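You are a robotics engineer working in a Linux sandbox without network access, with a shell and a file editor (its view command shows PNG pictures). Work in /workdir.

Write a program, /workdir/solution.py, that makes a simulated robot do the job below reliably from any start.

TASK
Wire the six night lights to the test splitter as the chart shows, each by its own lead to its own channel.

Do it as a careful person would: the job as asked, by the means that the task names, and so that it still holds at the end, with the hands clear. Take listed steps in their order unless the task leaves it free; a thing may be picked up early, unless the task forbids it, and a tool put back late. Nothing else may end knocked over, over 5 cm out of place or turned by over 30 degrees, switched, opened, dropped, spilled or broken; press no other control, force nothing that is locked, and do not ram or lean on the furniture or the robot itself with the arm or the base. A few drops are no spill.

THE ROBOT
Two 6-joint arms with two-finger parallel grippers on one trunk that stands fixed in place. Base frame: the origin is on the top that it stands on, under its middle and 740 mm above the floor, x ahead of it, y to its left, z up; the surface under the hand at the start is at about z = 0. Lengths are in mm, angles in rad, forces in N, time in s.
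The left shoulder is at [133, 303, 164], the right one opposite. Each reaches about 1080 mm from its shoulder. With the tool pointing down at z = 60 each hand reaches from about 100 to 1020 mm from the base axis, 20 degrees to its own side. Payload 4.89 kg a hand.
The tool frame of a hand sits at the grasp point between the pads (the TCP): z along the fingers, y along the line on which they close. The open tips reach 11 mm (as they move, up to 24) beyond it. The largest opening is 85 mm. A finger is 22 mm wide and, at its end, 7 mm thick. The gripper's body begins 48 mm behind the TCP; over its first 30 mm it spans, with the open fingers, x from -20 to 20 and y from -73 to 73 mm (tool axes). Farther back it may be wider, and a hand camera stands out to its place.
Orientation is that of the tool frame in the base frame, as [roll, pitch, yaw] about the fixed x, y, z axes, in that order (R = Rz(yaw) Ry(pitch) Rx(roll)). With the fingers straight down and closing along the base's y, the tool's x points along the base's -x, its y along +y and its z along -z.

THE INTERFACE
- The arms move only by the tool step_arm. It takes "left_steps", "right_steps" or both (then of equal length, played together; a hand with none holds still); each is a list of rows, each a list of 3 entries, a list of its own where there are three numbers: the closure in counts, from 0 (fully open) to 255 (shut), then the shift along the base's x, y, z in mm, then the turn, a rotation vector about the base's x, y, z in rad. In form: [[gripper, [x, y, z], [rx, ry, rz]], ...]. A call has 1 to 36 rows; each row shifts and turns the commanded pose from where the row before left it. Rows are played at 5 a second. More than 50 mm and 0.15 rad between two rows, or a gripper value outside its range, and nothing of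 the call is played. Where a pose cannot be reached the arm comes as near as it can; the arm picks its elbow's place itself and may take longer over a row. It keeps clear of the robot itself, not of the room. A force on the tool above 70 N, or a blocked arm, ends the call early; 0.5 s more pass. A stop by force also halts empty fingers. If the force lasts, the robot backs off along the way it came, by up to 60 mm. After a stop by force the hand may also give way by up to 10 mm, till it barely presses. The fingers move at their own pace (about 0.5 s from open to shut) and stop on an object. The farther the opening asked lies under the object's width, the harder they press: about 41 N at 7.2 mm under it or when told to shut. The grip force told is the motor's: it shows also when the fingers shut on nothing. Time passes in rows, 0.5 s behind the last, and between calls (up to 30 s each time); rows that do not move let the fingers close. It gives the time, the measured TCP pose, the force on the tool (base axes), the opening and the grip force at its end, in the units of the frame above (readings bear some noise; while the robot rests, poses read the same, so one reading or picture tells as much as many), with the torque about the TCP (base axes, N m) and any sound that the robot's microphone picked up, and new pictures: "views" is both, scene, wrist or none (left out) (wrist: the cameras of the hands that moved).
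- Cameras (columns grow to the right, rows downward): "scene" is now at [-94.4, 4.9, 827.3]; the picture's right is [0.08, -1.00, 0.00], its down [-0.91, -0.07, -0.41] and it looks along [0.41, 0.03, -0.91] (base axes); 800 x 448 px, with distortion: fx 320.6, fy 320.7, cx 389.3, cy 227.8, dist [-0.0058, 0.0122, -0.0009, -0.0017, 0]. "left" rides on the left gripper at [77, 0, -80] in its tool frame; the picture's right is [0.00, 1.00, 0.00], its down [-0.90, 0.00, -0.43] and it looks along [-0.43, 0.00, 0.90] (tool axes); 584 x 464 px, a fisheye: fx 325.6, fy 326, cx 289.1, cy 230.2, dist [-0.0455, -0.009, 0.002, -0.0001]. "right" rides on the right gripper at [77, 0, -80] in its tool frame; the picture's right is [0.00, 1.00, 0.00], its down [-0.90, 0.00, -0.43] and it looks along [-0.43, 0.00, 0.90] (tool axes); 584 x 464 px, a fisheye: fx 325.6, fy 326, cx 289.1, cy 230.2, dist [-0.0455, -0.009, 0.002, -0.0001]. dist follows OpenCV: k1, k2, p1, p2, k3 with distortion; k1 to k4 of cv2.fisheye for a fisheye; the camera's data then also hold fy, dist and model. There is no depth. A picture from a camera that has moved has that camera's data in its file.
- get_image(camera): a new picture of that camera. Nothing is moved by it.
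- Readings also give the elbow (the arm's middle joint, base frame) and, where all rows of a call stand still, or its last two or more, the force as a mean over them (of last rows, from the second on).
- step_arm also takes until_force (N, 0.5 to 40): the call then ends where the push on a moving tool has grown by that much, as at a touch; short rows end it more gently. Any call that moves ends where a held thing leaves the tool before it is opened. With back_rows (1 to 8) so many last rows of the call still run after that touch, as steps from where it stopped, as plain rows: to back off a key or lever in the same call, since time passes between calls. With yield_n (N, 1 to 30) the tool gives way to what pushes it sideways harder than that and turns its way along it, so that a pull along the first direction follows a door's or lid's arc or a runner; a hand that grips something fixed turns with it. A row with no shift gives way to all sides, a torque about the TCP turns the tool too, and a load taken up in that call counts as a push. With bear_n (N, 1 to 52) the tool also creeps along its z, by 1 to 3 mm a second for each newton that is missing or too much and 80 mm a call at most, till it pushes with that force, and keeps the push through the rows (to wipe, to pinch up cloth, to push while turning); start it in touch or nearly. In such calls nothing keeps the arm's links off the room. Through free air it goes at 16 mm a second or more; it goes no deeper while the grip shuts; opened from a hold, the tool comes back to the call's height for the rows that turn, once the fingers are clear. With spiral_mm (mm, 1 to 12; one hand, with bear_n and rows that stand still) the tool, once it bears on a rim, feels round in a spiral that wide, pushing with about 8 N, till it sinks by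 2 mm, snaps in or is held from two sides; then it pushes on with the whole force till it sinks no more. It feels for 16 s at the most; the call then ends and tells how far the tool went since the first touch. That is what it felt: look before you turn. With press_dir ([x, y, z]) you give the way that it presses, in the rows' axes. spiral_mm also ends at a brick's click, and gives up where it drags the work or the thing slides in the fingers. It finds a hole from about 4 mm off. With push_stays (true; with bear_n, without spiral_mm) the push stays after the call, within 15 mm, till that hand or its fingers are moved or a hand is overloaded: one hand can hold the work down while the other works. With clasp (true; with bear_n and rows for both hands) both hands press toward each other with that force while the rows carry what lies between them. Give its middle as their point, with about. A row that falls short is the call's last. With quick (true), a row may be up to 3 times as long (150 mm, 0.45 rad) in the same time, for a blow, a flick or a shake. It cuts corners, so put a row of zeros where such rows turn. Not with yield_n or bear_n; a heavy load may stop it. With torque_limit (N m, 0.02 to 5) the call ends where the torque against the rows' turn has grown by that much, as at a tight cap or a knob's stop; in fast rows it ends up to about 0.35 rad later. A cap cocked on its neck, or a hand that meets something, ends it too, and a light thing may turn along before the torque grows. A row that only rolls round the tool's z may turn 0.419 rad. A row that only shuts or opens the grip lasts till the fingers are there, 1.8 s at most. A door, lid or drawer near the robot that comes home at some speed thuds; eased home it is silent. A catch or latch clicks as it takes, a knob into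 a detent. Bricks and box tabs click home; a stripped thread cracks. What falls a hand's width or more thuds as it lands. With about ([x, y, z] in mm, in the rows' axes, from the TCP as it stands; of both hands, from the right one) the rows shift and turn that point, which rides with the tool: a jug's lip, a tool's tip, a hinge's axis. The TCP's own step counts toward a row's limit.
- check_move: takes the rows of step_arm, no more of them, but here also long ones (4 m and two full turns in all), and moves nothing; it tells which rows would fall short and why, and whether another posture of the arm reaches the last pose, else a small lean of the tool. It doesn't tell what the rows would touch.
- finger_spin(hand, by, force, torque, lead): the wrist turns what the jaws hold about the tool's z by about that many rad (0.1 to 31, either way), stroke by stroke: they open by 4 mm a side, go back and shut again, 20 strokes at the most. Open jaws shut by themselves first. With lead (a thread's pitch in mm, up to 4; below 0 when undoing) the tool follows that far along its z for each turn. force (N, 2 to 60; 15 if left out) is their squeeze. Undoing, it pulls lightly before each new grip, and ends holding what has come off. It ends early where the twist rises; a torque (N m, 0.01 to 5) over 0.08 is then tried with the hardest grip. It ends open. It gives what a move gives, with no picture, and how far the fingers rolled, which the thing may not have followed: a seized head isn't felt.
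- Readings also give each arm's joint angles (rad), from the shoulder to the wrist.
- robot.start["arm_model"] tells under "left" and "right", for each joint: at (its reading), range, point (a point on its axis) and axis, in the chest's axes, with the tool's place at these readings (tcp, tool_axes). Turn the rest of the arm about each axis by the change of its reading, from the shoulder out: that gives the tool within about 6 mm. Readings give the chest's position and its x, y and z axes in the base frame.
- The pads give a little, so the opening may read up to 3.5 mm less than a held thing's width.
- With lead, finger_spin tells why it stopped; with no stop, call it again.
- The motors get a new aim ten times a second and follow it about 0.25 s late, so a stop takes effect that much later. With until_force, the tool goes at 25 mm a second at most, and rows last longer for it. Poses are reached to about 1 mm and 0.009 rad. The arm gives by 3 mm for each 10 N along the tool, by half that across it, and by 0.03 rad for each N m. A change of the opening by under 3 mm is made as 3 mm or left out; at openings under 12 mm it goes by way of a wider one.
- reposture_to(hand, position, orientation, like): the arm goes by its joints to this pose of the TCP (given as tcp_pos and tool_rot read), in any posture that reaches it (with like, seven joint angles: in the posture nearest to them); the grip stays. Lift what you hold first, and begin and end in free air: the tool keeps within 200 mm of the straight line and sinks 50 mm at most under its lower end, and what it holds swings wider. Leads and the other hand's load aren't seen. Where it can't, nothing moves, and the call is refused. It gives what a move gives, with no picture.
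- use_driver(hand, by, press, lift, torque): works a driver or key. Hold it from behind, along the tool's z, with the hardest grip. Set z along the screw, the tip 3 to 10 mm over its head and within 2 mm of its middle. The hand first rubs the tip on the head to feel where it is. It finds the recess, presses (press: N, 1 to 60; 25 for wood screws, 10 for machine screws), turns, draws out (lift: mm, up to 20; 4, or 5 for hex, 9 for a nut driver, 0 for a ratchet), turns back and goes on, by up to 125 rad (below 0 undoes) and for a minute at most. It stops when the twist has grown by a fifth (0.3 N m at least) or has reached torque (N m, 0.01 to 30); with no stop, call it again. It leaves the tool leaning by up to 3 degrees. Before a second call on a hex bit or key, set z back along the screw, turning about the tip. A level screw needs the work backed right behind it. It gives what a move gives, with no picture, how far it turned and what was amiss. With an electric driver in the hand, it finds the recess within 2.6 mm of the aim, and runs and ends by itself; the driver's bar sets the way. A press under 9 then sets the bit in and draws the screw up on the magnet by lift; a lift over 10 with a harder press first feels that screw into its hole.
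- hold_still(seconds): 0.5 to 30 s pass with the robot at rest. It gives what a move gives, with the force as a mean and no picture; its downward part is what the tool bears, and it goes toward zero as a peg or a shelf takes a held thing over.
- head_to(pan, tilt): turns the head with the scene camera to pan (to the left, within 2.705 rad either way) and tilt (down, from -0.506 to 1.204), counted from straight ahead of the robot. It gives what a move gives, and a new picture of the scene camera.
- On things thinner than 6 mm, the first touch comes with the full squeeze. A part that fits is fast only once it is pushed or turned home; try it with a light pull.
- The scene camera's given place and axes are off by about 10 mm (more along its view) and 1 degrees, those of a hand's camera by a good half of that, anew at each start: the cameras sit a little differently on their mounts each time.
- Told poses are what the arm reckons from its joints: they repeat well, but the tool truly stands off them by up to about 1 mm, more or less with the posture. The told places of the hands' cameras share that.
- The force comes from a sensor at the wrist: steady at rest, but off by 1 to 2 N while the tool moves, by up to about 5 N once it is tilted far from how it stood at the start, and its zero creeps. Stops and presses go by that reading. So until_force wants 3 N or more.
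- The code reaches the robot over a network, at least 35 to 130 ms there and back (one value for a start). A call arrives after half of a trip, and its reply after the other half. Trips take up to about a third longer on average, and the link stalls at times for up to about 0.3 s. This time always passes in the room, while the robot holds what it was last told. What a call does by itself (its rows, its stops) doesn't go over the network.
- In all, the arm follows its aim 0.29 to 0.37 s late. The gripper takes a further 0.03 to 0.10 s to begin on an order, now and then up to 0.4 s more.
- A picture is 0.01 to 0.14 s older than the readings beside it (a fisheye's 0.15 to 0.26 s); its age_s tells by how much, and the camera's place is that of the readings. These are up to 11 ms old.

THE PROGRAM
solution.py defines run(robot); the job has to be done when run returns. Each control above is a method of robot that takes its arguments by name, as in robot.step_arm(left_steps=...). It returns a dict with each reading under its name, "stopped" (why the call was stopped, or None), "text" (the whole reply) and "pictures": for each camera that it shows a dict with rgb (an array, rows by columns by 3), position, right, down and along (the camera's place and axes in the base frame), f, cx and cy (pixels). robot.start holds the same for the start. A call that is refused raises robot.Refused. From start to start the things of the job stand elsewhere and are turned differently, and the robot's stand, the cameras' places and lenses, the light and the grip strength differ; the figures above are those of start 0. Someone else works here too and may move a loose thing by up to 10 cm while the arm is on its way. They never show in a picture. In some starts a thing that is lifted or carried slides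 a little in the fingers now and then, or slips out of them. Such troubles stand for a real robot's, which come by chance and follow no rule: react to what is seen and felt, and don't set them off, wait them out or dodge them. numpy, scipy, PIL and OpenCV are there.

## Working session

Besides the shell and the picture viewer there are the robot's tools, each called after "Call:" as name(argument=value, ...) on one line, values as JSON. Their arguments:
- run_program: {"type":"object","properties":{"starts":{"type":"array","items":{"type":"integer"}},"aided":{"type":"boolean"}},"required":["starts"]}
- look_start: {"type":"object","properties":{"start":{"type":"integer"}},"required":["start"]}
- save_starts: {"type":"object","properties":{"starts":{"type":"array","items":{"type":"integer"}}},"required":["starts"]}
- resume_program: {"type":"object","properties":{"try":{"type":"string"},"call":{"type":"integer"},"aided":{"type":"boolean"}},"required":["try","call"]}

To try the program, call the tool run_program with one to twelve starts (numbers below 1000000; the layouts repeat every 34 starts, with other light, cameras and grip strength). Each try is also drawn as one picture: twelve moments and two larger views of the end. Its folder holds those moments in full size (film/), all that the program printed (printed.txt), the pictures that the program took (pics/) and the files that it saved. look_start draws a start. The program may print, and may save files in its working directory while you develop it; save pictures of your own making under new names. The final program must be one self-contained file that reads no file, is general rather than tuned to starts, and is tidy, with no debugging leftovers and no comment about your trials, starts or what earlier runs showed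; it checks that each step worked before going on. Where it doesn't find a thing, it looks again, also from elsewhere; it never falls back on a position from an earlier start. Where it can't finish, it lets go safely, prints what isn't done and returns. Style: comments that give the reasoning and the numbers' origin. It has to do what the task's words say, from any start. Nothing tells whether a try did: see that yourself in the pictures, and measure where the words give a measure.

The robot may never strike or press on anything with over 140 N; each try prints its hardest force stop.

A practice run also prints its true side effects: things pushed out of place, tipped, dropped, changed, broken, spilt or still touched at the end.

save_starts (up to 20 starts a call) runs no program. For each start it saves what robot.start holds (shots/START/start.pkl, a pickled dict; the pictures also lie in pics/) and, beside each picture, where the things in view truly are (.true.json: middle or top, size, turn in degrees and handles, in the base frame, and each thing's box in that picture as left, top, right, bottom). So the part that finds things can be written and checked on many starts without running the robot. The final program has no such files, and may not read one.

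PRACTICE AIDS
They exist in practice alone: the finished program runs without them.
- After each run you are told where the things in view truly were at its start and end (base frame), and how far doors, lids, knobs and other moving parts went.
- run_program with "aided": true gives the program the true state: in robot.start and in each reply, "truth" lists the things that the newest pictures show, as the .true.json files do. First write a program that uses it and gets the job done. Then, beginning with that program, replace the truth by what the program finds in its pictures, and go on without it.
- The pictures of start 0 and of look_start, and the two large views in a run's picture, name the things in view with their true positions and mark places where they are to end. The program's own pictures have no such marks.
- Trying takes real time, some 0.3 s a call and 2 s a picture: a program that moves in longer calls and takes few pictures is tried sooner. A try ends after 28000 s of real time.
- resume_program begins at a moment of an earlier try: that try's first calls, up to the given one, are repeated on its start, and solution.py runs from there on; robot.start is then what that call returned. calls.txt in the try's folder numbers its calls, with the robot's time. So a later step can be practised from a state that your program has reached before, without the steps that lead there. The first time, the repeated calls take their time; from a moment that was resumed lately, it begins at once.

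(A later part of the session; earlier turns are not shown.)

```bash
cd /workdir; sed -n 421,850p solution.py
```

```text
        light, tint = (planes - bare)[..., 0], (planes - bare)[..., 1:]
        strength = norm(tint)
        self.shares = {}
        for colour, typical in TINTS.items():
            along = tint @ typical / norm(typical)
            share = ramp(along / norm(typical), 0.2, 0.6) * ramp(along / (strength + 1e-6), 0.8, 0.9)
            self.shares[colour] = np.maximum(share, between_rims(share) * ramp(along / norm(typical), 0.2, 0.35))
        # Black and white are greys: a little warmer than the bluish mat, and darker or lighter.
        grey = 1 - ramp(cv2.dilate(strength, np.ones((3, 3))), 0.24, 0.34)
        warmth = np.clip(cv2.GaussianBlur(tint[..., 0] - tint[..., 1], (0, 0), 1.0), -0.2, 0.15)
        black = grey * ramp(2 * warmth - light, 0.35, 0.7) * ramp(-light, 0.1, 0.2)
        paled = between_rims(black) * grey * ramp(warmth, 0.08, 0.14) * ramp(-light, -0.1, 0)
        self.shares["black"] = np.maximum(black, paled)
        headroom = np.clip((np.log(261) - bare[..., 0]) / 0.4, 0.4, 1)           # white clips on a bright mat
        white = grey * ramp((2 * warmth + light) / headroom, 0.17, 0.37) * ramp(light, -0.08, 0.02)
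        self.shares["white"] = sharp_edged(white * (1 - paled) * self.seen, planes[..., 0])
        # Where the mat itself clips, the white lead vanishes and the others grow thin.
        clipped = bare[..., 0] > np.log(256)
        self.dazzled = np.sum(clipped & self.seen) > 0.5 * np.sum(self.seen)
        blind = ~self.seen | clipped & self.dazzled
        for colour, share in self.shares.items():
            kept = blind * earlier.shares[colour] if earlier else 0
            self.shares[colour] = np.float32(np.maximum(share * self.seen, kept))
        self.known = self.seen | (earlier.known if earlier else False)
        # Anything under 3 mm wide or 70 square mm is a halo, a speck or a shadow's edge, not a cord.
        clutter = cv2.morphologyEx(np.max(list(self.shares.values()), axis=0), cv2.MORPH_OPEN,
                                   cv2.getStructuringElement(cv2.MORPH_CROSS, (3, 3)))
        parts, _ = ndimage.label(clutter > 0.3, np.ones((3, 3)))
        self.clutter = clutter * (np.bincount(parts.ravel())[parts] > 70)

    def outline(self, corners):
        """The cells in which these points of the room show."""
        return cells(self.rail, self.view.slide_to_height(corners, PLUG_Z))

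    def match(self, colour, kind, centre, yaw, reach):
        """The best fit of a plug's outline at this yaw, within reach of centre: score, place."""
        size = 36
        corner = np.floor(cells(self.rail, centre)) - size
        fine = [paint(np.zeros((6 * size,) * 2, np.float32), (self.outline(part) - corner) * 3 + 1)
                for part in plug_parts(kind, centre, yaw)]
        body, sleeve, tip = (cv2.resize(part, (2 * size,) * 2, interpolation=cv2.INTER_AREA) for part in fine)
        shape = np.maximum(body, sleeve)
        near = cv2.dilate(np.maximum(shape, tip), cv2.getStructuringElement(cv2.MORPH_ELLIPSE, (9, 9)))
        weights = np.where(shape > 0, 2 * shape - 1, -near)
        if colour not in TINTS:                   # the tip's metal may look black or white
            weights *= 1 - 0.9 * tip * (1 - shape)
        patch = cv2.warpAffine(self.shares[colour], np.column_stack([np.eye(2), reach - corner]),
                               (2 * (size + reach),) * 2)
        gain = cv2.matchTemplate(patch, weights, cv2.TM_CCORR)
        # What the outline holds, less what lies around it and less half of what it lacks.
        score = (gain + 0.5 * cv2.matchTemplate(patch - 1, shape, cv2.TM_CCORR)) / shape.sum()
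        row, column = np.array(ndimage.center_of_mass(np.maximum(score - score.max() + 0.03, 0))) - reach
        return score.max(), centre + column * beside(self.rail.yaw) - row * heading(self.rail.yaw)

    def plugs(self, colour):
        """All that looks like a plug of this colour, the best first."""
        thick = cv2.GaussianBlur(self.shares[colour], (0, 0), 5.0)
        found = []
        while len(found) < 5 and thick.max() > 0.45:              # a cord alone reaches about 0.33
            row, column = np.unravel_index(thick.argmax(), thick.shape)
            centre = self.rail.point(MAT_U[column], MAT_D[row], PLUG_Z)
            fits = []
            for kind in PLUG_WIDTH:
                score, place, yaw = max(((*self.match(colour, kind, centre, yaw, 10), yaw)
                                         for yaw in np.radians(np.arange(0, 360, 12))), key=lambda fit: fit[0])
                turns = yaw + np.radians(np.arange(-10, 11, 2))
                scores = np.array([self.match(colour, kind, place, turn, 3)[0] for turn in turns])
                yaw = np.average(turns, weights=np.maximum(scores - scores.max() + 0.02, 0))
                score, place = self.match(colour, kind, place, yaw, 3)
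                fits.append(Plug(kind, place, wrap(yaw), score))
            found.append(max(fits, key=lambda plug: plug.score))
            found[-1].flatness = fits[0].score - fits[1].score
            cv2.circle(thick, (int(column), int(row)), 7, 0, -1)
            thick *= 1 - paint(np.zeros_like(thick), self.outline(
                prism(found[-1].centre, found[-1].yaw, SLEEVE_END, TIP_END, PLUG_WIDTH[found[-1].kind] + 4, 12, False)))
        return sorted(found, key=lambda plug: -plug.score)

    def strands(self, colour):
        """Points about 8 mm apart on the bare stretches of a cord, each with the cord's yaw there."""
        share = self.shares[colour]
        parts, _ = ndimage.label(cv2.GaussianBlur(share, (0, 0), 1.0) > 0.35)
        rows, mixed, columns = (ndimage.gaussian_filter(share, 2.0, order=order) for order in ((2, 0), (1, 1), (0, 2)))
        # A 4 mm ridge curves by -0.12 across and not at all along; a plug is flat on top.
        spread = np.hypot(columns - rows, 2 * mixed)
        ridge = np.where((np.bincount(parts.ravel())[parts] > 150) & (parts > 0)
                         & (cv2.GaussianBlur(share, (0, 0), 5.0) < 0.4), spread - rows - columns, 0) / 2
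        found = []
        while ridge.max() > 0.07 and len(found) < 60:
            row, column = np.unravel_index(ridge.argmax(), ridge.shape)
            cv2.circle(ridge, (int(column), int(row)), 8, 0, -1)
            slope = np.arctan2(2 * mixed[row, column], columns[row, column] - rows[row, column]) / 2
            found.append((self.view.slide_to_height(self.rail.point(MAT_U[column], MAT_D[row], PLUG_Z), CORD_RADIUS),
                          self.rail.yaw + np.pi / 2 + slope))
        return found

    def distance(self, colours):
        """Each cell's distance from these leads."""
        leads = np.minimum(sum(self.shares[colour] for colour in colours), self.clutter)
        return cv2.distanceTransform((leads < 0.5).astype(np.uint8), cv2.DIST_L2, 3)

    def room(self, colour):
        """Each cell's distance from the other leads; unseen ones count as half good."""
        room = self.distance(set(self.shares) - {colour})
        return np.where(self.known, room, np.minimum(room, 25))

    def filled(self, colour, socket):
        """Whether this colour shows where the sleeve of a plug in this socket would.

        The bodies stand so close that a black one is hard to tell from the shade between them.
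        """
        points = self.rail.point(SOCKET_U[socket] + np.arange(-5, 6), np.arange(30, 44)[:, None], SOCKET_Z)
        return sample(self.shares[colour], self.outline(points)).max(1).mean() > 0.6

    def in_the_way(self, point, yaw, width, opening):
        """The area of lead under two fingers that come down beside a thing, and close on it."""
        along, across = np.mgrid[-FINGER_HALF - 1:FINGER_HALF + 1.1, width / 2 + 2.5:opening / 2 + FINGER_THICK + 1.1]
        return sum(np.sum(sample(self.clutter, cells(self.rail, point + along[..., None] * heading(yaw)
                                                     + side * across[..., None] * beside(yaw))) > 0.5)
                   for side in (1, -1))


ROW_SHIFT, ROW_TURN, MAX_ROWS = 48.0, 0.14, 36   # just under what one call of step_arm takes
SETTLE_ROWS = 2           # a hand picture is 0.2 s old, and the arm 0.3 s late
# From the arm model: the wrist is 242 mm behind the TCP and runs 134 mm beside the plane of two
# links that reach 817 mm together, and 100 mm beyond their end.
WRIST_BACK, WRIST_OFFSET, LINKS, WRIST_BEYOND, SHOULDER_Z = 242.0, 134.0, 817.0, 100.0, 164.0
WRIST_TURN = np.radians(173)                     # either way; the last joint ends at 175 degrees
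GIVE = 0.45               # mm that hand and plug give way, at most, for each newton of a level push
# From check_move, by the TCP's height: the least radius about its own base at which the wrist clears
# the shoulder, and about the other arm's base when that is parked; its shoulder needs 40 mm more.
INNER_REACH, OTHER_ARM = ((25, 100, 300, 400), (260, 215, 200, 150)), ((110, 300), (120, 195))
KEEP_OFF_BASE = 290.0
TRUNK, TRUNK_ROOM = np.array([-90.0, 0.0, 0.0]), (140, 180)          # its post, and what TCP and wrist keep off it
PARK_RADIUS, PARK_Z = 450.0, 380.0               # the fingers then pass over the 300 mm high charts
PARK_AZIMUTH = {"left": np.radians(140), "right": np.radians(-30)}   # on the right, a wall may be near


class Setback(Exception):
    """A step didn't go as planned."""


def tool_axes(yaw, tilt, roll=0.0):
    """Fingers down and the camera behind a plug that points along yaw; tilt leans the hand back, roll to the right."""
    return Rotation.from_euler("yxz", [np.pi - tilt, roll, yaw])


def pose(point, yaw, tilt=0.0, roll=0.0):
    return np.array([*point, yaw, tilt, roll])


def at_height(target, z):
    return pose([*target[:2], z], *target[3:])


class Arm:
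    def __init__(self, robot, hand):
        self.robot, self.hand = robot, hand
        self.base = np.array([*robot.start["arm_model"][hand]["point"][0][:2], 0.0])
        self.other_base = self.base * [1, -1, 1]
        other_azimuth = PARK_AZIMUTH["right" if hand == "left" else "left"]
        self.other_shoulder = self.other_base + WRIST_OFFSET * heading(
            other_azimuth + np.sign(self.base[1]) * np.arccos(WRIST_OFFSET / PARK_RADIUS))
        self.grip, self.parked, self.dazzled, self.heard = 0, False, False, collections.Counter()
        self.mount, self.mount_fit, self.finger_pictures = np.zeros(6), 0.0, [robot.start["pictures"][hand]]
        self.read(robot.start)

    def read(self, reply):
        self.reply = reply
        self.point = np.array(reply[self.hand + "_tcp_pos"], float)
        self.axes = Rotation.from_euler("xyz", reply[self.hand + "_tool_rot"])
        self.force = np.array(reply[self.hand + "_ft_force"], float)
        self.width = reply[self.hand + "_width"]
        self.heard.update({sound: str(reply.get("heard")).count(sound) for sound in ("snap", "pop")})

    def view(self):
        """The last picture.  Those with open fingers also serve to find the camera's seat."""
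        picture = self.reply["pictures"][self.hand]
        if self.mount_fit < 0.85 and self.width > FULL_OPENING - 1:
            self.finger_pictures.append(picture)
            self.mount, self.mount_fit = find_mount(self.finger_pictures, self.point, self.axes)
        return View(picture, self.mount)

    def finger_tips(self):
        return self.point + self.axes.apply([[FINGER_HALF, side * FULL_OPENING / 2, 11] for side in (1, -1)])

    def swing(self, point):
        """The azimuth of the arm's links when the tool is at this point."""
        x, y = point[:2] - self.base[:2]
        return np.arctan2(y, x) + np.sign(self.base[1]) * np.arcsin(min(WRIST_OFFSET / np.hypot(x, y), 1))

    def unwind(self, target):
        """The same pose, with the nearest yaw that lies within the wrist's turn."""
        swing = self.swing(target)
        return pose(target[:3], swing + np.clip(wrap(target[3] - swing), -WRIST_TURN, WRIST_TURN), *target[4:])

    def pose(self):
        pitch, roll, yaw = self.axes.as_euler("yxz")
        return self.unwind(pose(self.point, yaw, wrap(np.pi - pitch), roll))

    def shifted(self, shift):
        return pose(self.point + shift, *self.pose()[3:5])

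    def may_reach(self, target, margin=0.0):
        """A quick guess from the arm's build, which also holds while it is parked."""
        wrist = target[:3] + WRIST_BACK * (np.cos(target[4]) * UP - np.sin(target[4]) * heading(target[3]))
        radius = norm(wrist[:2] - self.base[:2])
        stretch = np.hypot(np.sqrt(max(radius ** 2 - WRIST_OFFSET ** 2, 0)) - WRIST_BEYOND, wrist[2] - SHOULDER_Z)
        hand = np.array([target[:3], wrist]) * [1, 1, 0]
        other_arm = np.minimum(norm(hand - self.other_base), norm(hand - self.other_shoulder) - 40).min()
        return (radius > np.interp(target[2], *INNER_REACH) + margin and stretch < LINKS - 5 - margin
                and other_arm > np.interp(target[2], *OTHER_ARM) + 2 * margin
                and all(norm(hand - TRUNK) - margin > TRUNK_ROOM))

    def within_reach(self, target):
        """The target, drawn toward the middle of the arm's range as far as is needed."""
        outward = (target[:3] - self.base) * [1, 1, 0]
        middle = pose(self.base + outward * PARK_RADIUS / norm(outward) + target[2] * UP, *target[3:])
        return next((step for step in np.linspace(target, middle, 40) if self.may_reach(step, 5)), middle)

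    def can_reach(self, *targets):
        """Ask the robot, in rows as short as one call allows."""
        for stride in range(1, 9):
            poses = self.path(targets, stride * ROW_SHIFT, stride * ROW_TURN)
            if len(poses) <= MAX_ROWS:
                break
        try:
            return "fall short" not in self.robot.check_move(**{self.hand + "_steps": self.rows(poses)})["text"]
        except self.robot.Refused:
            return False

    def path(self, targets, step, turn=ROW_TURN):
        """Poses a row apart, on straight lines that bend only to keep off the arm's own base."""
        poses = [self.pose()]
        for target in map(self.unwind, targets):
            line = np.linspace(poses[-1], target, 200)
            outward = line[:, :2] - self.base[:2]
            radius = norm(outward)
            least = np.minimum(KEEP_OFF_BASE, np.linspace(radius[0], radius[-1], 200))
            if norm(outward[-1] - outward[0]) > ROW_SHIFT:
                line[:, :2] = self.base[:2] + outward * np.maximum(least / radius, 1)[:, None]
            change = np.diff(line, axis=0)
            cost = np.maximum(norm(change[:, :3]) / step, norm(change[:, 3:]) / turn) + 1e-9
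            cost = np.concatenate([[0], np.cumsum(cost)])
            marks = np.linspace(0, cost[-1], int(cost[-1]) + 2)[1:]
            poses.extend(np.column_stack([np.interp(marks, cost, column) for column in line.T]))
        return poses[1:]

    def rows(self, poses):
        """Rows from the measured pose.  Every move here ends unloaded, so that is the commanded one too."""
        points = np.array([self.point] + [target[:3] for target in poses])
        axes = [self.axes] + [tool_axes(*target[3:]) for target in poses]
        return [[self.grip, shift.tolist(), (after * before.inv()).as_rotvec().tolist()]
                for shift, before, after in zip(np.diff(points, axis=0), axes, axes[1:])]

    def play(self, rows, look=False, **options):
        try:
            self.read(self.robot.step_arm(**{self.hand + "_steps": rows}, views="wrist" if look else "none", **options))
        except self.robot.Refused as refusal:
            raise Setback(f"a move was refused: {refusal}") from refusal

    def move(self, *targets, step=ROW_SHIFT, look=False, **options):
        """Go through the targets in free air."""
        for way in (targets, targets[-1:]):       # an arm that has given way to a load lands off at first
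            poses = self.path(way, step)
            rows = self.rows(poses + poses[-1:] * SETTLE_ROWS * look)
            for first in range(0, len(rows), MAX_ROWS):
                self.play(rows[first:first + MAX_ROWS], look and first + MAX_ROWS >= len(rows), **options)
                if self.reply["stopped"]:
                    raise Setback(f"the {self.hand} arm was stopped: {self.reply['stopped']}")
            if norm(self.point - targets[-1][:3]) < 6:
                return
        raise Setback(f"the {self.hand} arm fell short of its aim")

    def feel(self, target, force, step, look=False, **options):
        """Go toward the target till the push has grown by force; True if it has."""
        poses = self.path([target], step)
        self.play(self.rows(poses + poses[-1:] * SETTLE_ROWS * look)[:MAX_ROWS], look, until_force=force, **options)
        return bool(self.reply["stopped"])

    def press(self, way, length, force, **options):
        """Aim length mm along the unit vector way.  A stop at the force takes the load off; else it is done here."""
        target = self.shifted(length * way)
        if not self.feel(target, force, 1.5, **options):
            self.play([[self.grip, ((self.point - target[:3]) @ way * way).tolist(), [0, 0, 0]]])

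    def push(self, yaw, slack, force, **options):
        """Push along yaw, through slack mm of free way and on till the force is there."""
        self.press(heading(yaw), slack + GIVE * force + 2, force, **options)

    def rise(self, z):
        if self.point[2] < z - 5:
            self.move(self.within_reach(at_height(self.pose(), z)), step=30)

    def set_opening(self, opening):
        """The opening that the fingers take during the next move."""
        self.grip = int(round(255 * (1 - opening / FULL_OPENING)))

    def work_fingers(self, opening):
        self.set_opening(opening)
        self.play([[self.grip, [0, 0, 0], [0, 0, 0]]] * 2)

    def is_shut(self):
        return self.grip == 255

    def around(self, azimuth):
        """Poses at parking height on a circle about the arm's base, from here to that azimuth."""
        x, y = self.point[:2] - self.base[:2]
        start = np.arctan2(y, x)
        points = [self.base + PARK_RADIUS * heading(angle) + PARK_Z * UP
                  for angle in np.linspace(start, azimuth, int(abs(azimuth - start) / 0.6) + 2)[1:]]
        return [pose(point, self.swing(point)) for point in points]

    def park(self):
        """Out of the other arm's way and the head's view."""
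        if not self.parked:
            self.move(self.within_reach(pose([*self.point[:2], PARK_Z], self.pose()[3])),
                      *self.around(PARK_AZIMUTH[self.hand]))
            self.parked = True

    def way_to(self, target):
        """The poses that lead to a target over the table, also from parking."""
        x, y = target[:2] - self.base[:2]
        return (self.around(np.arctan2(y, x))[:-1] if self.parked else []) + [target]


HOVER_Z, CARRY_Z, ARRIVAL_Z = 110.0, 90.0, 80.0  # the hand's wide parts then clear the figures
LOW_LOOK_Z, HIGH_LOOK_Z = 200.0, 280.0           # the camera then sees 0.9 and 1.2 mm a pixel
SEATED_LENGTH = BODY_HALF - SLEEVE_END           # what stands out of a socket
# Pads 2.5 mm behind a plug's middle stay 5 mm off the face when it is home.  The other places,
# and the narrower gap, are for getting round a cord.
GRIP_SHIFTS, GRIP_GAPS = (-2.5, -6.0, -9.0, -0.5), (4.0, 2.5)
TAIL_BACK = 21.0          # the cord then leaves the sleeve this far behind the pads' middle
TILTS = np.radians([0, 12, 24, -12, -24])
# A lead that hangs from the hand: how high the TCP must be for the far plug to clear the table by
# 50 mm, and how far behind the TCP the cord comes down.
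HANG_Z, HANG_BACK = 480.0, 42.0


def hand_outline(opening):
    """Points on the underside of the fingers, their links, the gripper's body and the camera."""
    half, points = opening / 2, []
    reach = FINGER_REACH if opening < 40 else 11
    for x, y, z in ((11, half + 7, reach), (11, half + 13, reach - 14), (11, half + 18, reach - 37),
                    (19.5, half + 14, reach - 39), (13.5, half + 32, reach - 45), (20, 73, -48), (45, 45, -80)):
        points += [[across * x, side * y, z] for across in (-1, 0, 1) for side in (-1, -0.5, 0.5, 1)]
    return np.array(points + [[x, y, -62] for x in (55, 100) for y in (-25, 0, 25)])


def is_clear(rail, seated, target, opening):
    """Whether the hand in this pose keeps 3 mm off the rail and all that stands on and by it."""
    points = target[:3] + tool_axes(*target[3:]).apply(hand_outline(opening))
    u, d = rail.local(points)
    heights = [np.where(d < 5, 17, -9),                                        # the rail's board
               np.where(d < 3, np.where(np.abs(u) < 103, RAIL_TOP, 49), -9),   # splitter, lights' bases
               np.where((d < FIGURE_D + 10) & (np.abs(u) > 100), FIGURE_TOP, -9),
               np.where(d < CHART_D + 10, 1.7 * (CHART_D + 20 - d), -9),
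               np.where(u < OTHER_WORK_U, 70, -9)]
    heights += [np.where((np.abs(u - SOCKET_U[socket]) < 12) & (d < SEATED_LENGTH + 5), SOCKET_Z + 6, -9)
                for socket in seated]
    return bool(np.all(points[:, 2] > np.max(heights, axis=0) + 3))


def grip_pose(point, yaw, tilt):
    """The hand about a plug's axis or a cord's at this point.

    The pads' lowest corner is 4 mm under the axis: 2 mm over the table for a plug, on it for a cord.
    """
    rise = max(point[2] - 4.2, -1) - point[2] + FINGER_REACH * np.cos(tilt) + 9 * abs(np.sin(tilt))
    return pose(point + rise * (UP - np.tan(tilt) * heading(yaw)), yaw, tilt)


def station(rail, u, d, z):
    """A pose for a picture of the table: leaning forward, the hand looks nearly straight down."""
    return pose(rail.point(u, d, z), rail.yaw, np.radians(-15))


def socket_pose(rail, socket, tilt, gap=0.0):
    """The hand on a plug whose body is gap before the socket's face."""
    return grip_pose(rail.point(SOCKET_U[socket], gap + BODY_HALF - GRIP_SHIFTS[0], SOCKET_Z), rail.yaw, tilt)


def serves(arm, rail, socket, tilt=0.0):
    """Whether the arm can push a plug into this socket, let go and rise.  It can't lean over the rail."""
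    return tilt >= 0 and arm.may_reach(at_height(socket_pose(rail, socket, tilt, -6), HOVER_Z))


class Spot:
    """A place to close the fingers on a lead that runs along yaw there.

    It is on a plug's body or (plug None) on the cord; kind names the nearer end.  Each finger
    comes down with this gap beside it.
    """

    def __init__(self, kind, plug, point, yaw, gap, cost):
        self.kind, self.plug, self.point, self.yaw, self.cost = kind, plug, point, yaw, cost
        self.width = PLUG_WIDTH[kind] if plug else 2 * CORD_RADIUS
        self.opening = self.width + 2 * gap


class Hold:
    """A way for one arm to take a lead at a spot, and to go on from there.

    socket is where the plug can go without a change of grip, if anywhere.  The hand goes by the
    poses of lift and then, if it lays the lead along a track, by those of the track, to end.  A hold
    that drags leaves the loose far plug on the table.  At origin it can always put the lead back.
    """

    def __init__(self, arm, colour, spot, tilt):
        self.arm, self.colour, self.spot, self.tilt, self.socket = arm, colour, spot, tilt, None
        self.lift, self.track, self.end, self.tip, self.drags = [], None, None, None, False
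        self.cost = spot.cost + 5 * abs(tilt) + 2 * arm.parked
        self.pose = self.origin = grip_pose(spot.point, spot.yaw, tilt)
        # A leaning hand looks from along its fingers, so that the plug stays in the picture's middle.
        way_up = UP - np.tan(tilt) * heading(spot.yaw)
        self.hover = pose(self.pose[:3] + (HOVER_Z - self.pose[2]) * way_up, spot.yaw, tilt)

    def is_like(self, other):
        return ((self.arm, self.tilt, self.drags) == (other.arm, other.tilt, other.drags)
                and norm(self.spot.point - other.spot.point) < 20 and abs(wrap(self.spot.yaw - other.spot.yaw)) < 0.6)

    def dragging(self):
        twin = copy.copy(self)
        twin.drags = True
        return twin

    def is_under_hand(self):
        here = self.arm.pose()
        return norm(here[:3] - self.hover[:3]) < 25 and abs(wrap(here[3] - self.hover[3])) < 0.4

    def kind_in_hand(self):
```

```bash
cd /workdir; sed -n 851,1250p solution.py
```

```text
        """A plug reads true to 0.5 mm, so a flat one on its edge, 11 mm, doesn't pass for a round one."""
        widths = {**PLUG_WIDTH, "on edge": PLUG_HEIGHT["flat"]}
        return next((kind for kind, width in widths.items() if abs(self.arm.width - width) < 0.55), None)

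    def check(self):
        width = self.arm.width
        if not (self.kind_in_hand() == self.spot.kind if self.spot.plug else EMPTY < width < SLEEVE_WIDTH + 0.6):
            raise Setback(f"the fingers are {width} mm apart, not square on the {self.colour} lead")

    def note_tip(self):
        """Where the held plug's tip is in the tool frame.  Closing has put it midway between the pads."""
        plug, arm = self.spot.plug, self.arm
        self.tip = arm.axes.inv().apply(plug.centre + TIP_END * heading(plug.yaw) - arm.point) * [1, 0, 1]

    def tip_at(self, point, yaw, lean=0.0):
        """The pose that puts the tip there.  Leaning back by over 35 degrees, the camera would sweep the cords."""
        tilt = min(self.tilt + lean, np.radians(35))
        return pose(point - tool_axes(yaw, tilt).apply(self.tip), yaw, tilt)


class Track:
    """A curve on the table along which a hanging lead is laid, far plug first.

    From the held end it veers within 70 mm, and bends where the cord is bent from lying folded.
    end is the hand's last pose.
    """
    RUN = np.arange(10.0, CORD_LENGTH + 30, 10.0)

    def __init__(self, end, veer, bend):
        self.end, self.cost = end, 0.0
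        self.yaws = end[3] + np.pi + veer * ramp(self.RUN, 0, 70) + bend * ramp(self.RUN, 120, 280)
        steps = np.column_stack([np.cos(self.yaws), np.sin(self.yaws), 0 * self.yaws])
        self.points = end[:3] * [1, 1, 0] - TAIL_BACK * heading(end[3]) + 10 * np.cumsum(steps, axis=0)

    def poses(self, arm):
        """The hand sinks as fast as it goes on, so the cord hangs straight down onto the curve."""
        points = (self.points + HANG_BACK * heading(self.end[3]) + np.outer(self.RUN + self.end[2] - 22, UP))[:3:-4]
        points = np.vstack([[*points[0, :2], HANG_Z], points])
        # Near its own base the hand leans away from it.
        leans = -0.35 * ramp(-norm(points[:, :2] - arm.base[:2]), -300, -240)
        return [pose(point, self.end[3], lean) for point, lean in zip(points, leans)]


KINDS = ("flat", "round")
PLUG_SCORE = 0.55          # plugs score 0.7 to 0.9, crossing cords up to 0.45
KNOWN_PLUG_SCORE = 0.35    # enough for one that lies as it was seen before
GRAZE = 12                 # square mm of lead under the fingertips that do no harm
TAUT_SPAN = 250.0          # between sockets farther apart, a loop in the cord pulls it tight


class Bench:
    """What is known of the work, and the choices that follow from it.  All costs share one rough scale."""

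    def __init__(self, arms, rail, chart):
        self.arms, self.rail, self.chart, self.mat = arms, rail, chart, None
        self.colours = {socket: colour for colour, sockets in chart.items() for socket in sockets}
        self.feet = np.array([TRUNK] + [arm.base for arm in arms])
        # Sockets with a plug in; those where it was heard to snap; those where nothing has cast doubt on that.
        self.seated, self.snapped, self.fast = set(), set(), set()
        self.plugs = {colour: [] for colour in chart}     # the loose ones
        self.misses = {colour: [] for colour in chart}    # where a hold brought no plug in, or None
        self.landings = {colour: [] for colour in chart}  # where a far plug was meant to land
        self.felt = {colour: [] for colour in chart}      # place and kind of plugs that looked like the other kind
        self.hooked = set()                               # leads that rode along on another, or held the hand back

    def socket(self, colour, kind):
        return self.chart[colour][KINDS.index(kind)]

    def far_socket(self, socket):
        """The socket for the other end of the same lead."""
        return sum(self.chart[self.colours[socket]]) - socket

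    def note_plug(self, socket, snapped):
        for known in (self.seated, self.snapped, self.fast) if snapped else (self.seated,):
            known.add(socket)

    def note_empty(self, socket):
        for known in (self.seated, self.snapped, self.fast):
            known.discard(socket)

    def loose(self, colour):
        return [kind for kind in KINDS if self.socket(colour, kind) not in self.seated]

    def unfinished(self):
        return [colour for colour in self.chart if self.loose(colour)]

    def begun(self):
        return [colour for colour in self.chart if len(self.loose(colour)) == 1]

    def find_plugs(self, colour):
        """The loose plugs of one lead that the mat shows, the flat one first.

        The robot's feet and the work beyond the rail's right end have the leads' colours too, and a
        seated plug shows up to 30 mm off its place.
        """
        kinds = self.loose(colour)
        seated = self.rail.point(SOCKET_U[list(self.seated.intersection(self.chart[colour]))], BODY_HALF, PLUG_Z)
        found = [plug for plug in self.mat.plugs(colour)
                 if plug.score > (KNOWN_PLUG_SCORE if any(map(plug.lies_like, self.plugs[colour])) else PLUG_SCORE)
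                 and self.rail.local(plug.centre)[0] > OTHER_WORK_U
                 and all(norm(self.feet - plug.centre) > 110) and all(norm(seated - plug.centre) > 40)]
        for plug, (place, kind) in itertools.product(found, self.felt[colour]):
            if norm(plug.centre - place) < 20:
                plug.kind, plug.flatness = kind, 1 if kind == "flat" else -1
        found = sorted(found[:len(kinds)], key=lambda plug: -plug.flatness)
        if len(found) == len(kinds):              # a flat plug in shade or on its edge would pass for round
            for plug, kind in zip(found, kinds):
                plug.kind = kind
        return found

    def update_plugs(self, colour):
        """What is out of view is taken to lie still.  Nobody else moves a lead by over 100 mm."""
        before, found = self.plugs[colour], self.find_plugs(colour)
        if before and found and all(norm(old.centre - new.centre) > 100 for old in before for new in found):
            self.hooked.add(colour)
        self.plugs[colour] = found or before

    def forget(self, colour):
        self.plugs[colour], self.felt[colour] = [], []
        self.mat.shares[colour][:] = 0

    def loop(self, colour):
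        """About where a lead lies once both ends are in: half an ellipse of the cord's length."""
        ends = SOCKET_U[list(self.chart[colour])]
        half = max(np.ptp(ends) / 2, 45)          # the stiff cord bends no tighter
        depth = np.sqrt(2 * (CORD_LENGTH / np.pi) ** 2 - half ** 2)
        angles = np.linspace(0, np.pi, 40)
        return self.rail.point(ends.mean() + half * np.cos(angles), SEATED_LENGTH + depth * np.sin(angles), 0)

    def covers(self, line, colours, blur=55):
        """How far a cord along this line gets in the way of the plugs by which these leads are taken next."""
        return sum(np.exp(-(norm(line - plug.centre).min() / blur) ** 2)
                   for colour in colours for plug in self.plugs[colour][:1])

    def next_lead(self):
        """Finish a lead that has one end in, unless its loop would bury a plug: that one comes first.

        Two half-wired leads on one side of the splitter would get hooked into each other.  A lead
        that is hooked into a half-wired one has to come out before that closes round it.
        """
        todo, begun = self.unfinished(), self.begun()
        sides = {colour: SOCKET_U[self.socket(colour, "round")] > 0 for colour in todo}

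        def cost(colour):
            others = [other for other in todo if other != colour]
            stuck = 20 * (len(self.misses[colour]) // 3)
            if colour in begun:
                return stuck + 2 * self.covers(self.loop(colour), others)
            mates = [other for other in others if sides[other] == sides[colour]]
            outlet = self.rail.point(SOCKET_U[self.socket(colour, "flat")], np.arange(30, 120, 10), 0)
            threat = sum((1 if other in begun else 0.2) * self.covers(self.loop(other), [colour]) for other in others)
            hemmed_in = all(self.covered(spot) > GRAZE for spot in self.plug_spots(colour))
            return (stuck + 1.5 - min(threat, 1.2) + 2 * self.covers(outlet, others) + 2 * hemmed_in
                    + self.covers(self.loop(colour), mates) + 10 * len(set(mates) & set(begun)))

        best = min(todo, key=cost)
        if best in begun:
            close_by = self.mat.distance([best]) < 4
            for colour in todo:
                if colour in self.hooked and colour not in begun and np.any(self.mat.shares[colour][close_by] > 0.5):
                    best = colour
        self.hooked.discard(best)
        return best

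    def plug_spots(self, colour):
        return [Spot(plug.kind, plug, plug.centre + shift * heading(plug.yaw), plug.yaw, gap, 0.4 * rank + 0.45 * tight)
                for plug in self.plugs[colour]
                for rank, shift in enumerate(GRIP_SHIFTS) for tight, gap in enumerate(GRIP_GAPS)]

    def cord_spots(self, colour):
        """Best is the cord a little behind a plug, facing it.  The grip may kink it, which tips a flat plug over."""
        spots = []
        for point, yaw in self.mat.strands(colour):
            near = min(self.plugs[colour], key=lambda plug: norm(plug.centre - point),
                       default=Plug("round", point + 200 * UP, 0))
            ahead = near.centre - point
            cost = 20 + abs(norm(ahead) - 55) / 20 + 6 * (near.kind == "flat")
            spots += [Spot(near.kind, None, point, facing, 5.0, cost + 4 * (ahead @ heading(facing) < 0))
                      for facing in (yaw, yaw + np.pi)]
        return spots

    def covered(self, spot):
        return self.mat.in_the_way(spot.point, spot.yaw, spot.width, spot.opening)

    def holds(self, colour):
        """Every way to take this lead that has room for the hand.

        The flat plug goes in first, as the far plug may roll over while it is laid, which does no harm
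        to a round one.  The last resort is the cord or, if one end is in, to pull that out and lay the lead again.
        """
        holds = [self.seated_hold(arm, socket, tilt)
                 for socket, arm, tilt in itertools.product(self.seated & set(self.chart[colour]), self.arms, TILTS)
                 if serves(arm, self.rail, socket, tilt)]
        # A fingertip may graze a cord, and tread on one (90 square mm) only when much else has failed.
        allowed = GRAZE + 15 * len(self.misses[colour])
        for spot in self.plug_spots(colour) + ([] if colour in self.begun() else self.cord_spots(colour)):
            covered = self.covered(spot)
            round_first = spot.kind == "round" and colour not in self.begun()
            for arm, tilt in itertools.product(self.arms, TILTS) if covered <= allowed else ():
                hold = Hold(arm, colour, spot, tilt)
                if spot.plug and serves(arm, self.rail, self.socket(colour, spot.kind), tilt):
                    hold.socket = self.socket(colour, spot.kind)
                if (arm.may_reach(hold.pose) and arm.may_reach(hold.hover)
                        and is_clear(self.rail, self.seated, hold.pose, spot.opening)
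                        and is_clear(self.rail, self.seated, hold.hover, FULL_OPENING)):
                    hold.cost += 0.1 * covered + (10 + 3 * round_first if hold.socket is None else 12 * round_first)
                    holds += [hold] if hold.socket is None or colour in self.begun() else [hold, hold.dragging()]
        for hold in holds:
            repeats = sum(miss is not None and norm(miss - hold.spot.point) < 25 for miss in self.misses[colour])
            hold.cost += 2.5 * repeats ** 2 + 1.5 * len(self.misses[colour]) * (hold.socket is None)
        return holds

    def seated_hold(self, arm, socket, tilt=0.0, by_sleeve=False):
        """The hold on a plug that stands in its socket, with an opening that the next plug leaves room for."""
        kind, yaw = KINDS[socket >= len(PORT_U)], self.rail.yaw
        at = functools.partial(self.rail.point, SOCKET_U[socket])
        if by_sleeve:                             # the pads begin 4 mm behind the body, and open wider than it
            spot = Spot(kind, None, at(2 * BODY_HALF + 4 + FINGER_HALF, SOCKET_Z), yaw, 9.0, 0)
        else:
            spot = Spot(kind, Plug(kind, at(BODY_HALF, SOCKET_Z), yaw), at(BODY_HALF - GRIP_SHIFTS[0], SOCKET_Z),
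                        yaw, min(GRIP_GAPS), 14)
        hold = Hold(arm, self.colours[socket], spot, tilt)
        hold.socket, hold.origin = socket, grip_pose(at(100, PLUG_Z), yaw, tilt)
        return hold

    def pull_limit(self, colour):
        """A free lead drags with under 2 N.  One that stays hooked is pulled harder each time."""
        return min(6 + 3 * len(self.misses[colour]), 18)

    def place_cost(self, room, colour, points, yaw, socket):
        """How bad it is if a plug comes to lie at one of these points; also the arms that can then put it in."""
        u, d = self.rail.local(points)
        takers = [arm for arm in self.arms if serves(arm, self.rail, socket)
                  and any(arm.may_reach(grip_pose(points.mean(0), yaw, tilt), 25) for tilt in TILTS[:3:2])]
        bases = min(norm(points - arm.base).min() for arm in self.arms)
        if not takers or np.abs(u).max() > RAIL_HALF - 15 or d.min() < 95 or d.max() > MAT_D[-1] - 30 or bases < 150:
            return np.inf, takers
        loops = sum(np.exp(-(norm(self.loop(other) - points.mean(0)).min() / 40) ** 2)
                    for other in self.unfinished() if other != colour)
        # Close to a base, whether a plug can be taken hangs on which way it happens to point.
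        cramped = 1 - max(ramp(norm(points - arm.base).min(), 200, 290) for arm in takers) * ramp(bases, 120, 230)
        # The fingers need 25 mm about the plug's axis, and the landing is good to 12 mm sideways.
        crowded = 1 - ramp(sample(room, cells(self.rail, points)).min(), 10, 45)
        return 10 * crowded + 5 * cramped + 1.5 * loops, takers

    def tracks(self, arm, colour, end, socket):
        """The tracks by which this arm can come to its end pose, the best first; the far plug is for socket."""
        room, apart, tracks = self.mat.room(colour), self.mat.distance(set(self.begun()) - {colour}), []
        others = [other for other in self.unfinished() if other != colour]
        across = SOCKET_U[socket] - self.rail.local(end[:3])[0]
        for veer, bend in itertools.product(np.radians(np.arange(-60, 61, 15)), np.radians(np.arange(-120, 121, 20))):
            track = Track(end, veer, bend)
            landing, yaw = track.points[-5::2], track.yaws[-1]    # it lands up to 40 mm short
            cost, takers = self.place_cost(room, colour, landing, yaw, socket)
            if (abs(veer + bend) > 2.4 or cost == np.inf or not all(map(arm.may_reach, track.poses(arm)))
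                    or min(norm(track.points - other.base).min() for other in self.arms) < 115):
                continue
            # The wrist will turn the far plug to the rail one way or the other.  The wrong way round
            # for the side of its socket leaves a loop in the cord.
            looped = np.mean([(taker.unwind(pose(landing[1], yaw + error))[3] < yaw + error - np.pi) == (across > 0)
                              for taker in takers for error in (-0.5, 0.5)])
            places = cells(self.rail, track.points)
            track.cost = (cost + looped * (12 if abs(across) > TAUT_SPAN else 2)
                          + 2 * np.mean(sample(room, places[-13:-5]) < 25)        # a kinked cord lands shorter still
                          + 8 * (1 - ramp(sample(apart, places[14:]).min(), 5, 40))   # half-wired leads mustn't cross
                          + sum(6 * np.exp(-(norm(landing[-1] - tried) / 80) ** 2) for tried in self.landings[colour])
                          + 1.5 * self.covers(track.points, others, 25) + 0.6 * abs(veer) + 0.2 * abs(bend)
                          + norm(landing[1] - self.rail.point(SOCKET_U[socket], 0, 0)) / 110)
            tracks.append(track)
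        return sorted(tracks, key=lambda track: track.cost)

    def free_places(self, hold):
        """Poses in which the hand may set its end of the lead down, the best first."""
        room, ahead, places = self.mat.room(hold.colour), heading(self.rail.yaw), []
        socket = self.socket(hold.colour, hold.spot.kind)
        far = self.far_socket(socket)
        for u, d in itertools.product(range(-300, 301, 25), range(120, 260, 25)):
            point = self.rail.point(u, d, PLUG_Z if hold.spot.plug else CORD_RADIUS)
            target = grip_pose(point, self.rail.yaw, hold.tilt)
            points = point + np.outer([-10, 10] if hold.spot.plug else [0, 25, 50], ahead)
            cost = self.place_cost(room, hold.colour, points, self.rail.yaw, socket)[0] + d / 100
            taut = far in self.seated and np.hypot(u - SOCKET_U[far], d - SEATED_LENGTH) > TAUT_SPAN
            in_reach = all(hold.arm.may_reach(at_height(target, z), 5) for z in (target[2], CARRY_Z))
            if cost < np.inf and in_reach and not taut:
                places.append((cost + abs(u - SOCKET_U[socket]) / 300, target))
        return [target for _, target in sorted(places, key=lambda place: place[0])]


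STAGE_GAPS = (12.0, 24.0)  # from this far off, the socket shows past the held plug's tip
# Aims about a socket's middle: sideways, up, and degrees of leaning back.  The arm lands about 0.5 mm
# off, anew each time.  A flat plug finds its way from 1 mm sideways, 1.5 mm in height and 8 degrees.
# One that lay on a cord sits high; one whose tail was raised points down, its tip 1.8 mm lower per 10 degrees.
SEARCH = ((0, 0, 0), (0, 0, 0), (0, 1.8, 10), (0, -1.8, 0), (0, 1.8, 0), (1.2, 0, 0), (-1.2, 0, 0), (0, 3.6, 20),
          (0, -3.6, 0), (0, 3.6, 0), (0, -5.4, 0))
FIRM = 32                  # most plugs go in with 17 to 32 N
FIRMEST = 40               # the most that until_force takes; the stop comes some 5 N later
ASKEW, ASKEW_ROLL = 19.0, np.radians(27)     # a flat plug reads wider than this from 13 to 53 degrees of roll
HOOK_SPAN, HOOK_Z = 285.0, 45.0   # a hook this high takes up the cord's last 100 mm
MAX_STEPS = 80             # twelve do the job if nothing is in the way


class Job:
    def __init__(self, robot):
        self.robot = robot
        self.arms = [Arm(robot, "left"), Arm(robot, "right")]
        self.bench, self.rail, self.focus = None, None, -70.0     # focus: the u at which the work goes on
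        self.slips, self.inspected = set(), False
        self.presses, self.on_edge = collections.Counter(), collections.Counter()

    def give_way_to(self, arm):
        for other in self.arms:
            if other is not arm:
                other.park()

    def look_from(self, arm, target):
        """Take this arm's open hand to a pose for a picture; None if it can't go."""
        self.give_way_to(arm)
        way = arm.way_to(target)
        if not arm.can_reach(*way):
            return None
        arm.set_opening(FULL_OPENING)
        arm.parked = False
        arm.move(*way, look=True)
        return arm.view()

    def get_bearings(self):
        """Read the chart and find the rail with the head, then measure the rail with a hand."""
        for arm in self.arms:
            arm.park()
        chart = None
        for pan, tilt in ((0.45, 1.05), (0.0, 1.05), (0.8, 0.95), (-0.4, 1.05)):
            view = View(self.robot.head_to(pan=pan, tilt=tilt)["pictures"]["scene"])
            rough = find_rail(view)
            chart = chart or read_chart(view, rough)
            if not chart:
                continue
            # Leaning back, the hand sees the sockets past its fingertips from well before the face.
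            for u, arm in itertools.product((0, -90, -180, 120), self.arms[::-1]):
                target = pose(rough.point(u, 70, 115), rough.yaw, np.radians(20))
                close = arm.may_reach(target, 10) and self.look_from(arm, target)
                self.rail = close and fit_rail(close, rough)
                if self.rail:
                    self.bench = Bench(self.arms, self.rail, chart)
                    return
        raise Setback("the rail and its chart weren't found")

    def scan(self, arm, target):
        """Bring the mat up to date from this pose; False if the arm can't go there."""
        view = arm.may_reach(target) and self.look_from(arm, target)
        if view:
            self.bench.mat = Mat(view, self.rail, arm.finger_tips(), self.bench.mat)
            arm.dazzled |= self.bench.mat.dazzled
        return bool(view)

    def survey(self, colours, most):
        """Look from high up, from the focus outward, till a plug of each of these leads is known."""
        stations = [(abs(u - self.focus) + 500 * arm.parked + 2000 * arm.dazzled + 2 * (d - 100), arm,
                     station(self.rail, u, d, HIGH_LOOK_Z))
                    for u, d in ((-200, 100), (-70, 100), (70, 100), (220, 100), (-150, 220), (150, 220))
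                    for arm in self.arms]
        for _, arm, target in sorted(stations, key=lambda entry: entry[0]):
            if self.scan(arm, target):
                for colour in colours:
                    self.bench.update_plugs(colour)
                most -= 1
                if most == 0 or all(self.bench.plugs[colour] for colour in colours):
                    return

    def plan(self, colour, loyalty, failed):
        """The best hold on this lead that its arm really reaches, with the way on from there.

        loyalty favours the hold that the hand is over already; failed gathers those out of reach.
        """
        bench = self.bench

        @functools.cache
        def tracks(arm, socket):
            """A lead is laid whenever its other plug is loose; else None stands for the straight way."""
            far, end = bench.far_socket(socket), socket_pose(self.rail, socket, 0.0)
            return [None] if far in bench.seated else bench.tracks(arm, colour, end, far)

        def laying(arm, socket):
            return min([track.cost - 4 if track else 0 for track in tracks(arm, socket)[:1]] + [15])

        def cost(hold):
            """A lead that is only moved now still has to be laid later, by either arm."""
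            layers, socket = self.arms if hold.socket is None else [hold.arm], bench.socket(colour, hold.spot.kind)
            way = 18 if hold.drags else min(laying(arm, socket) for arm in layers)
            return hold.cost + way - loyalty * hold.is_under_hand()

        for hold in sorted(bench.holds(colour), key=cost):
            if len(failed) < 60 and not any(map(hold.is_like, failed)):
                if self.find_way(hold, [None] if hold.drags or hold.socket is None else tracks(hold.arm, hold.socket)):
                    return hold
                failed.append(hold)
        raise Setback(f"no hold on the {colour} lead is in reach")

    def find_way(self, hold, tracks):
        """Settle the hold's way: to its socket by one of these tracks, or to a free place."""
        arm, bench, spot = hold.arm, self.bench, hold.spot
```

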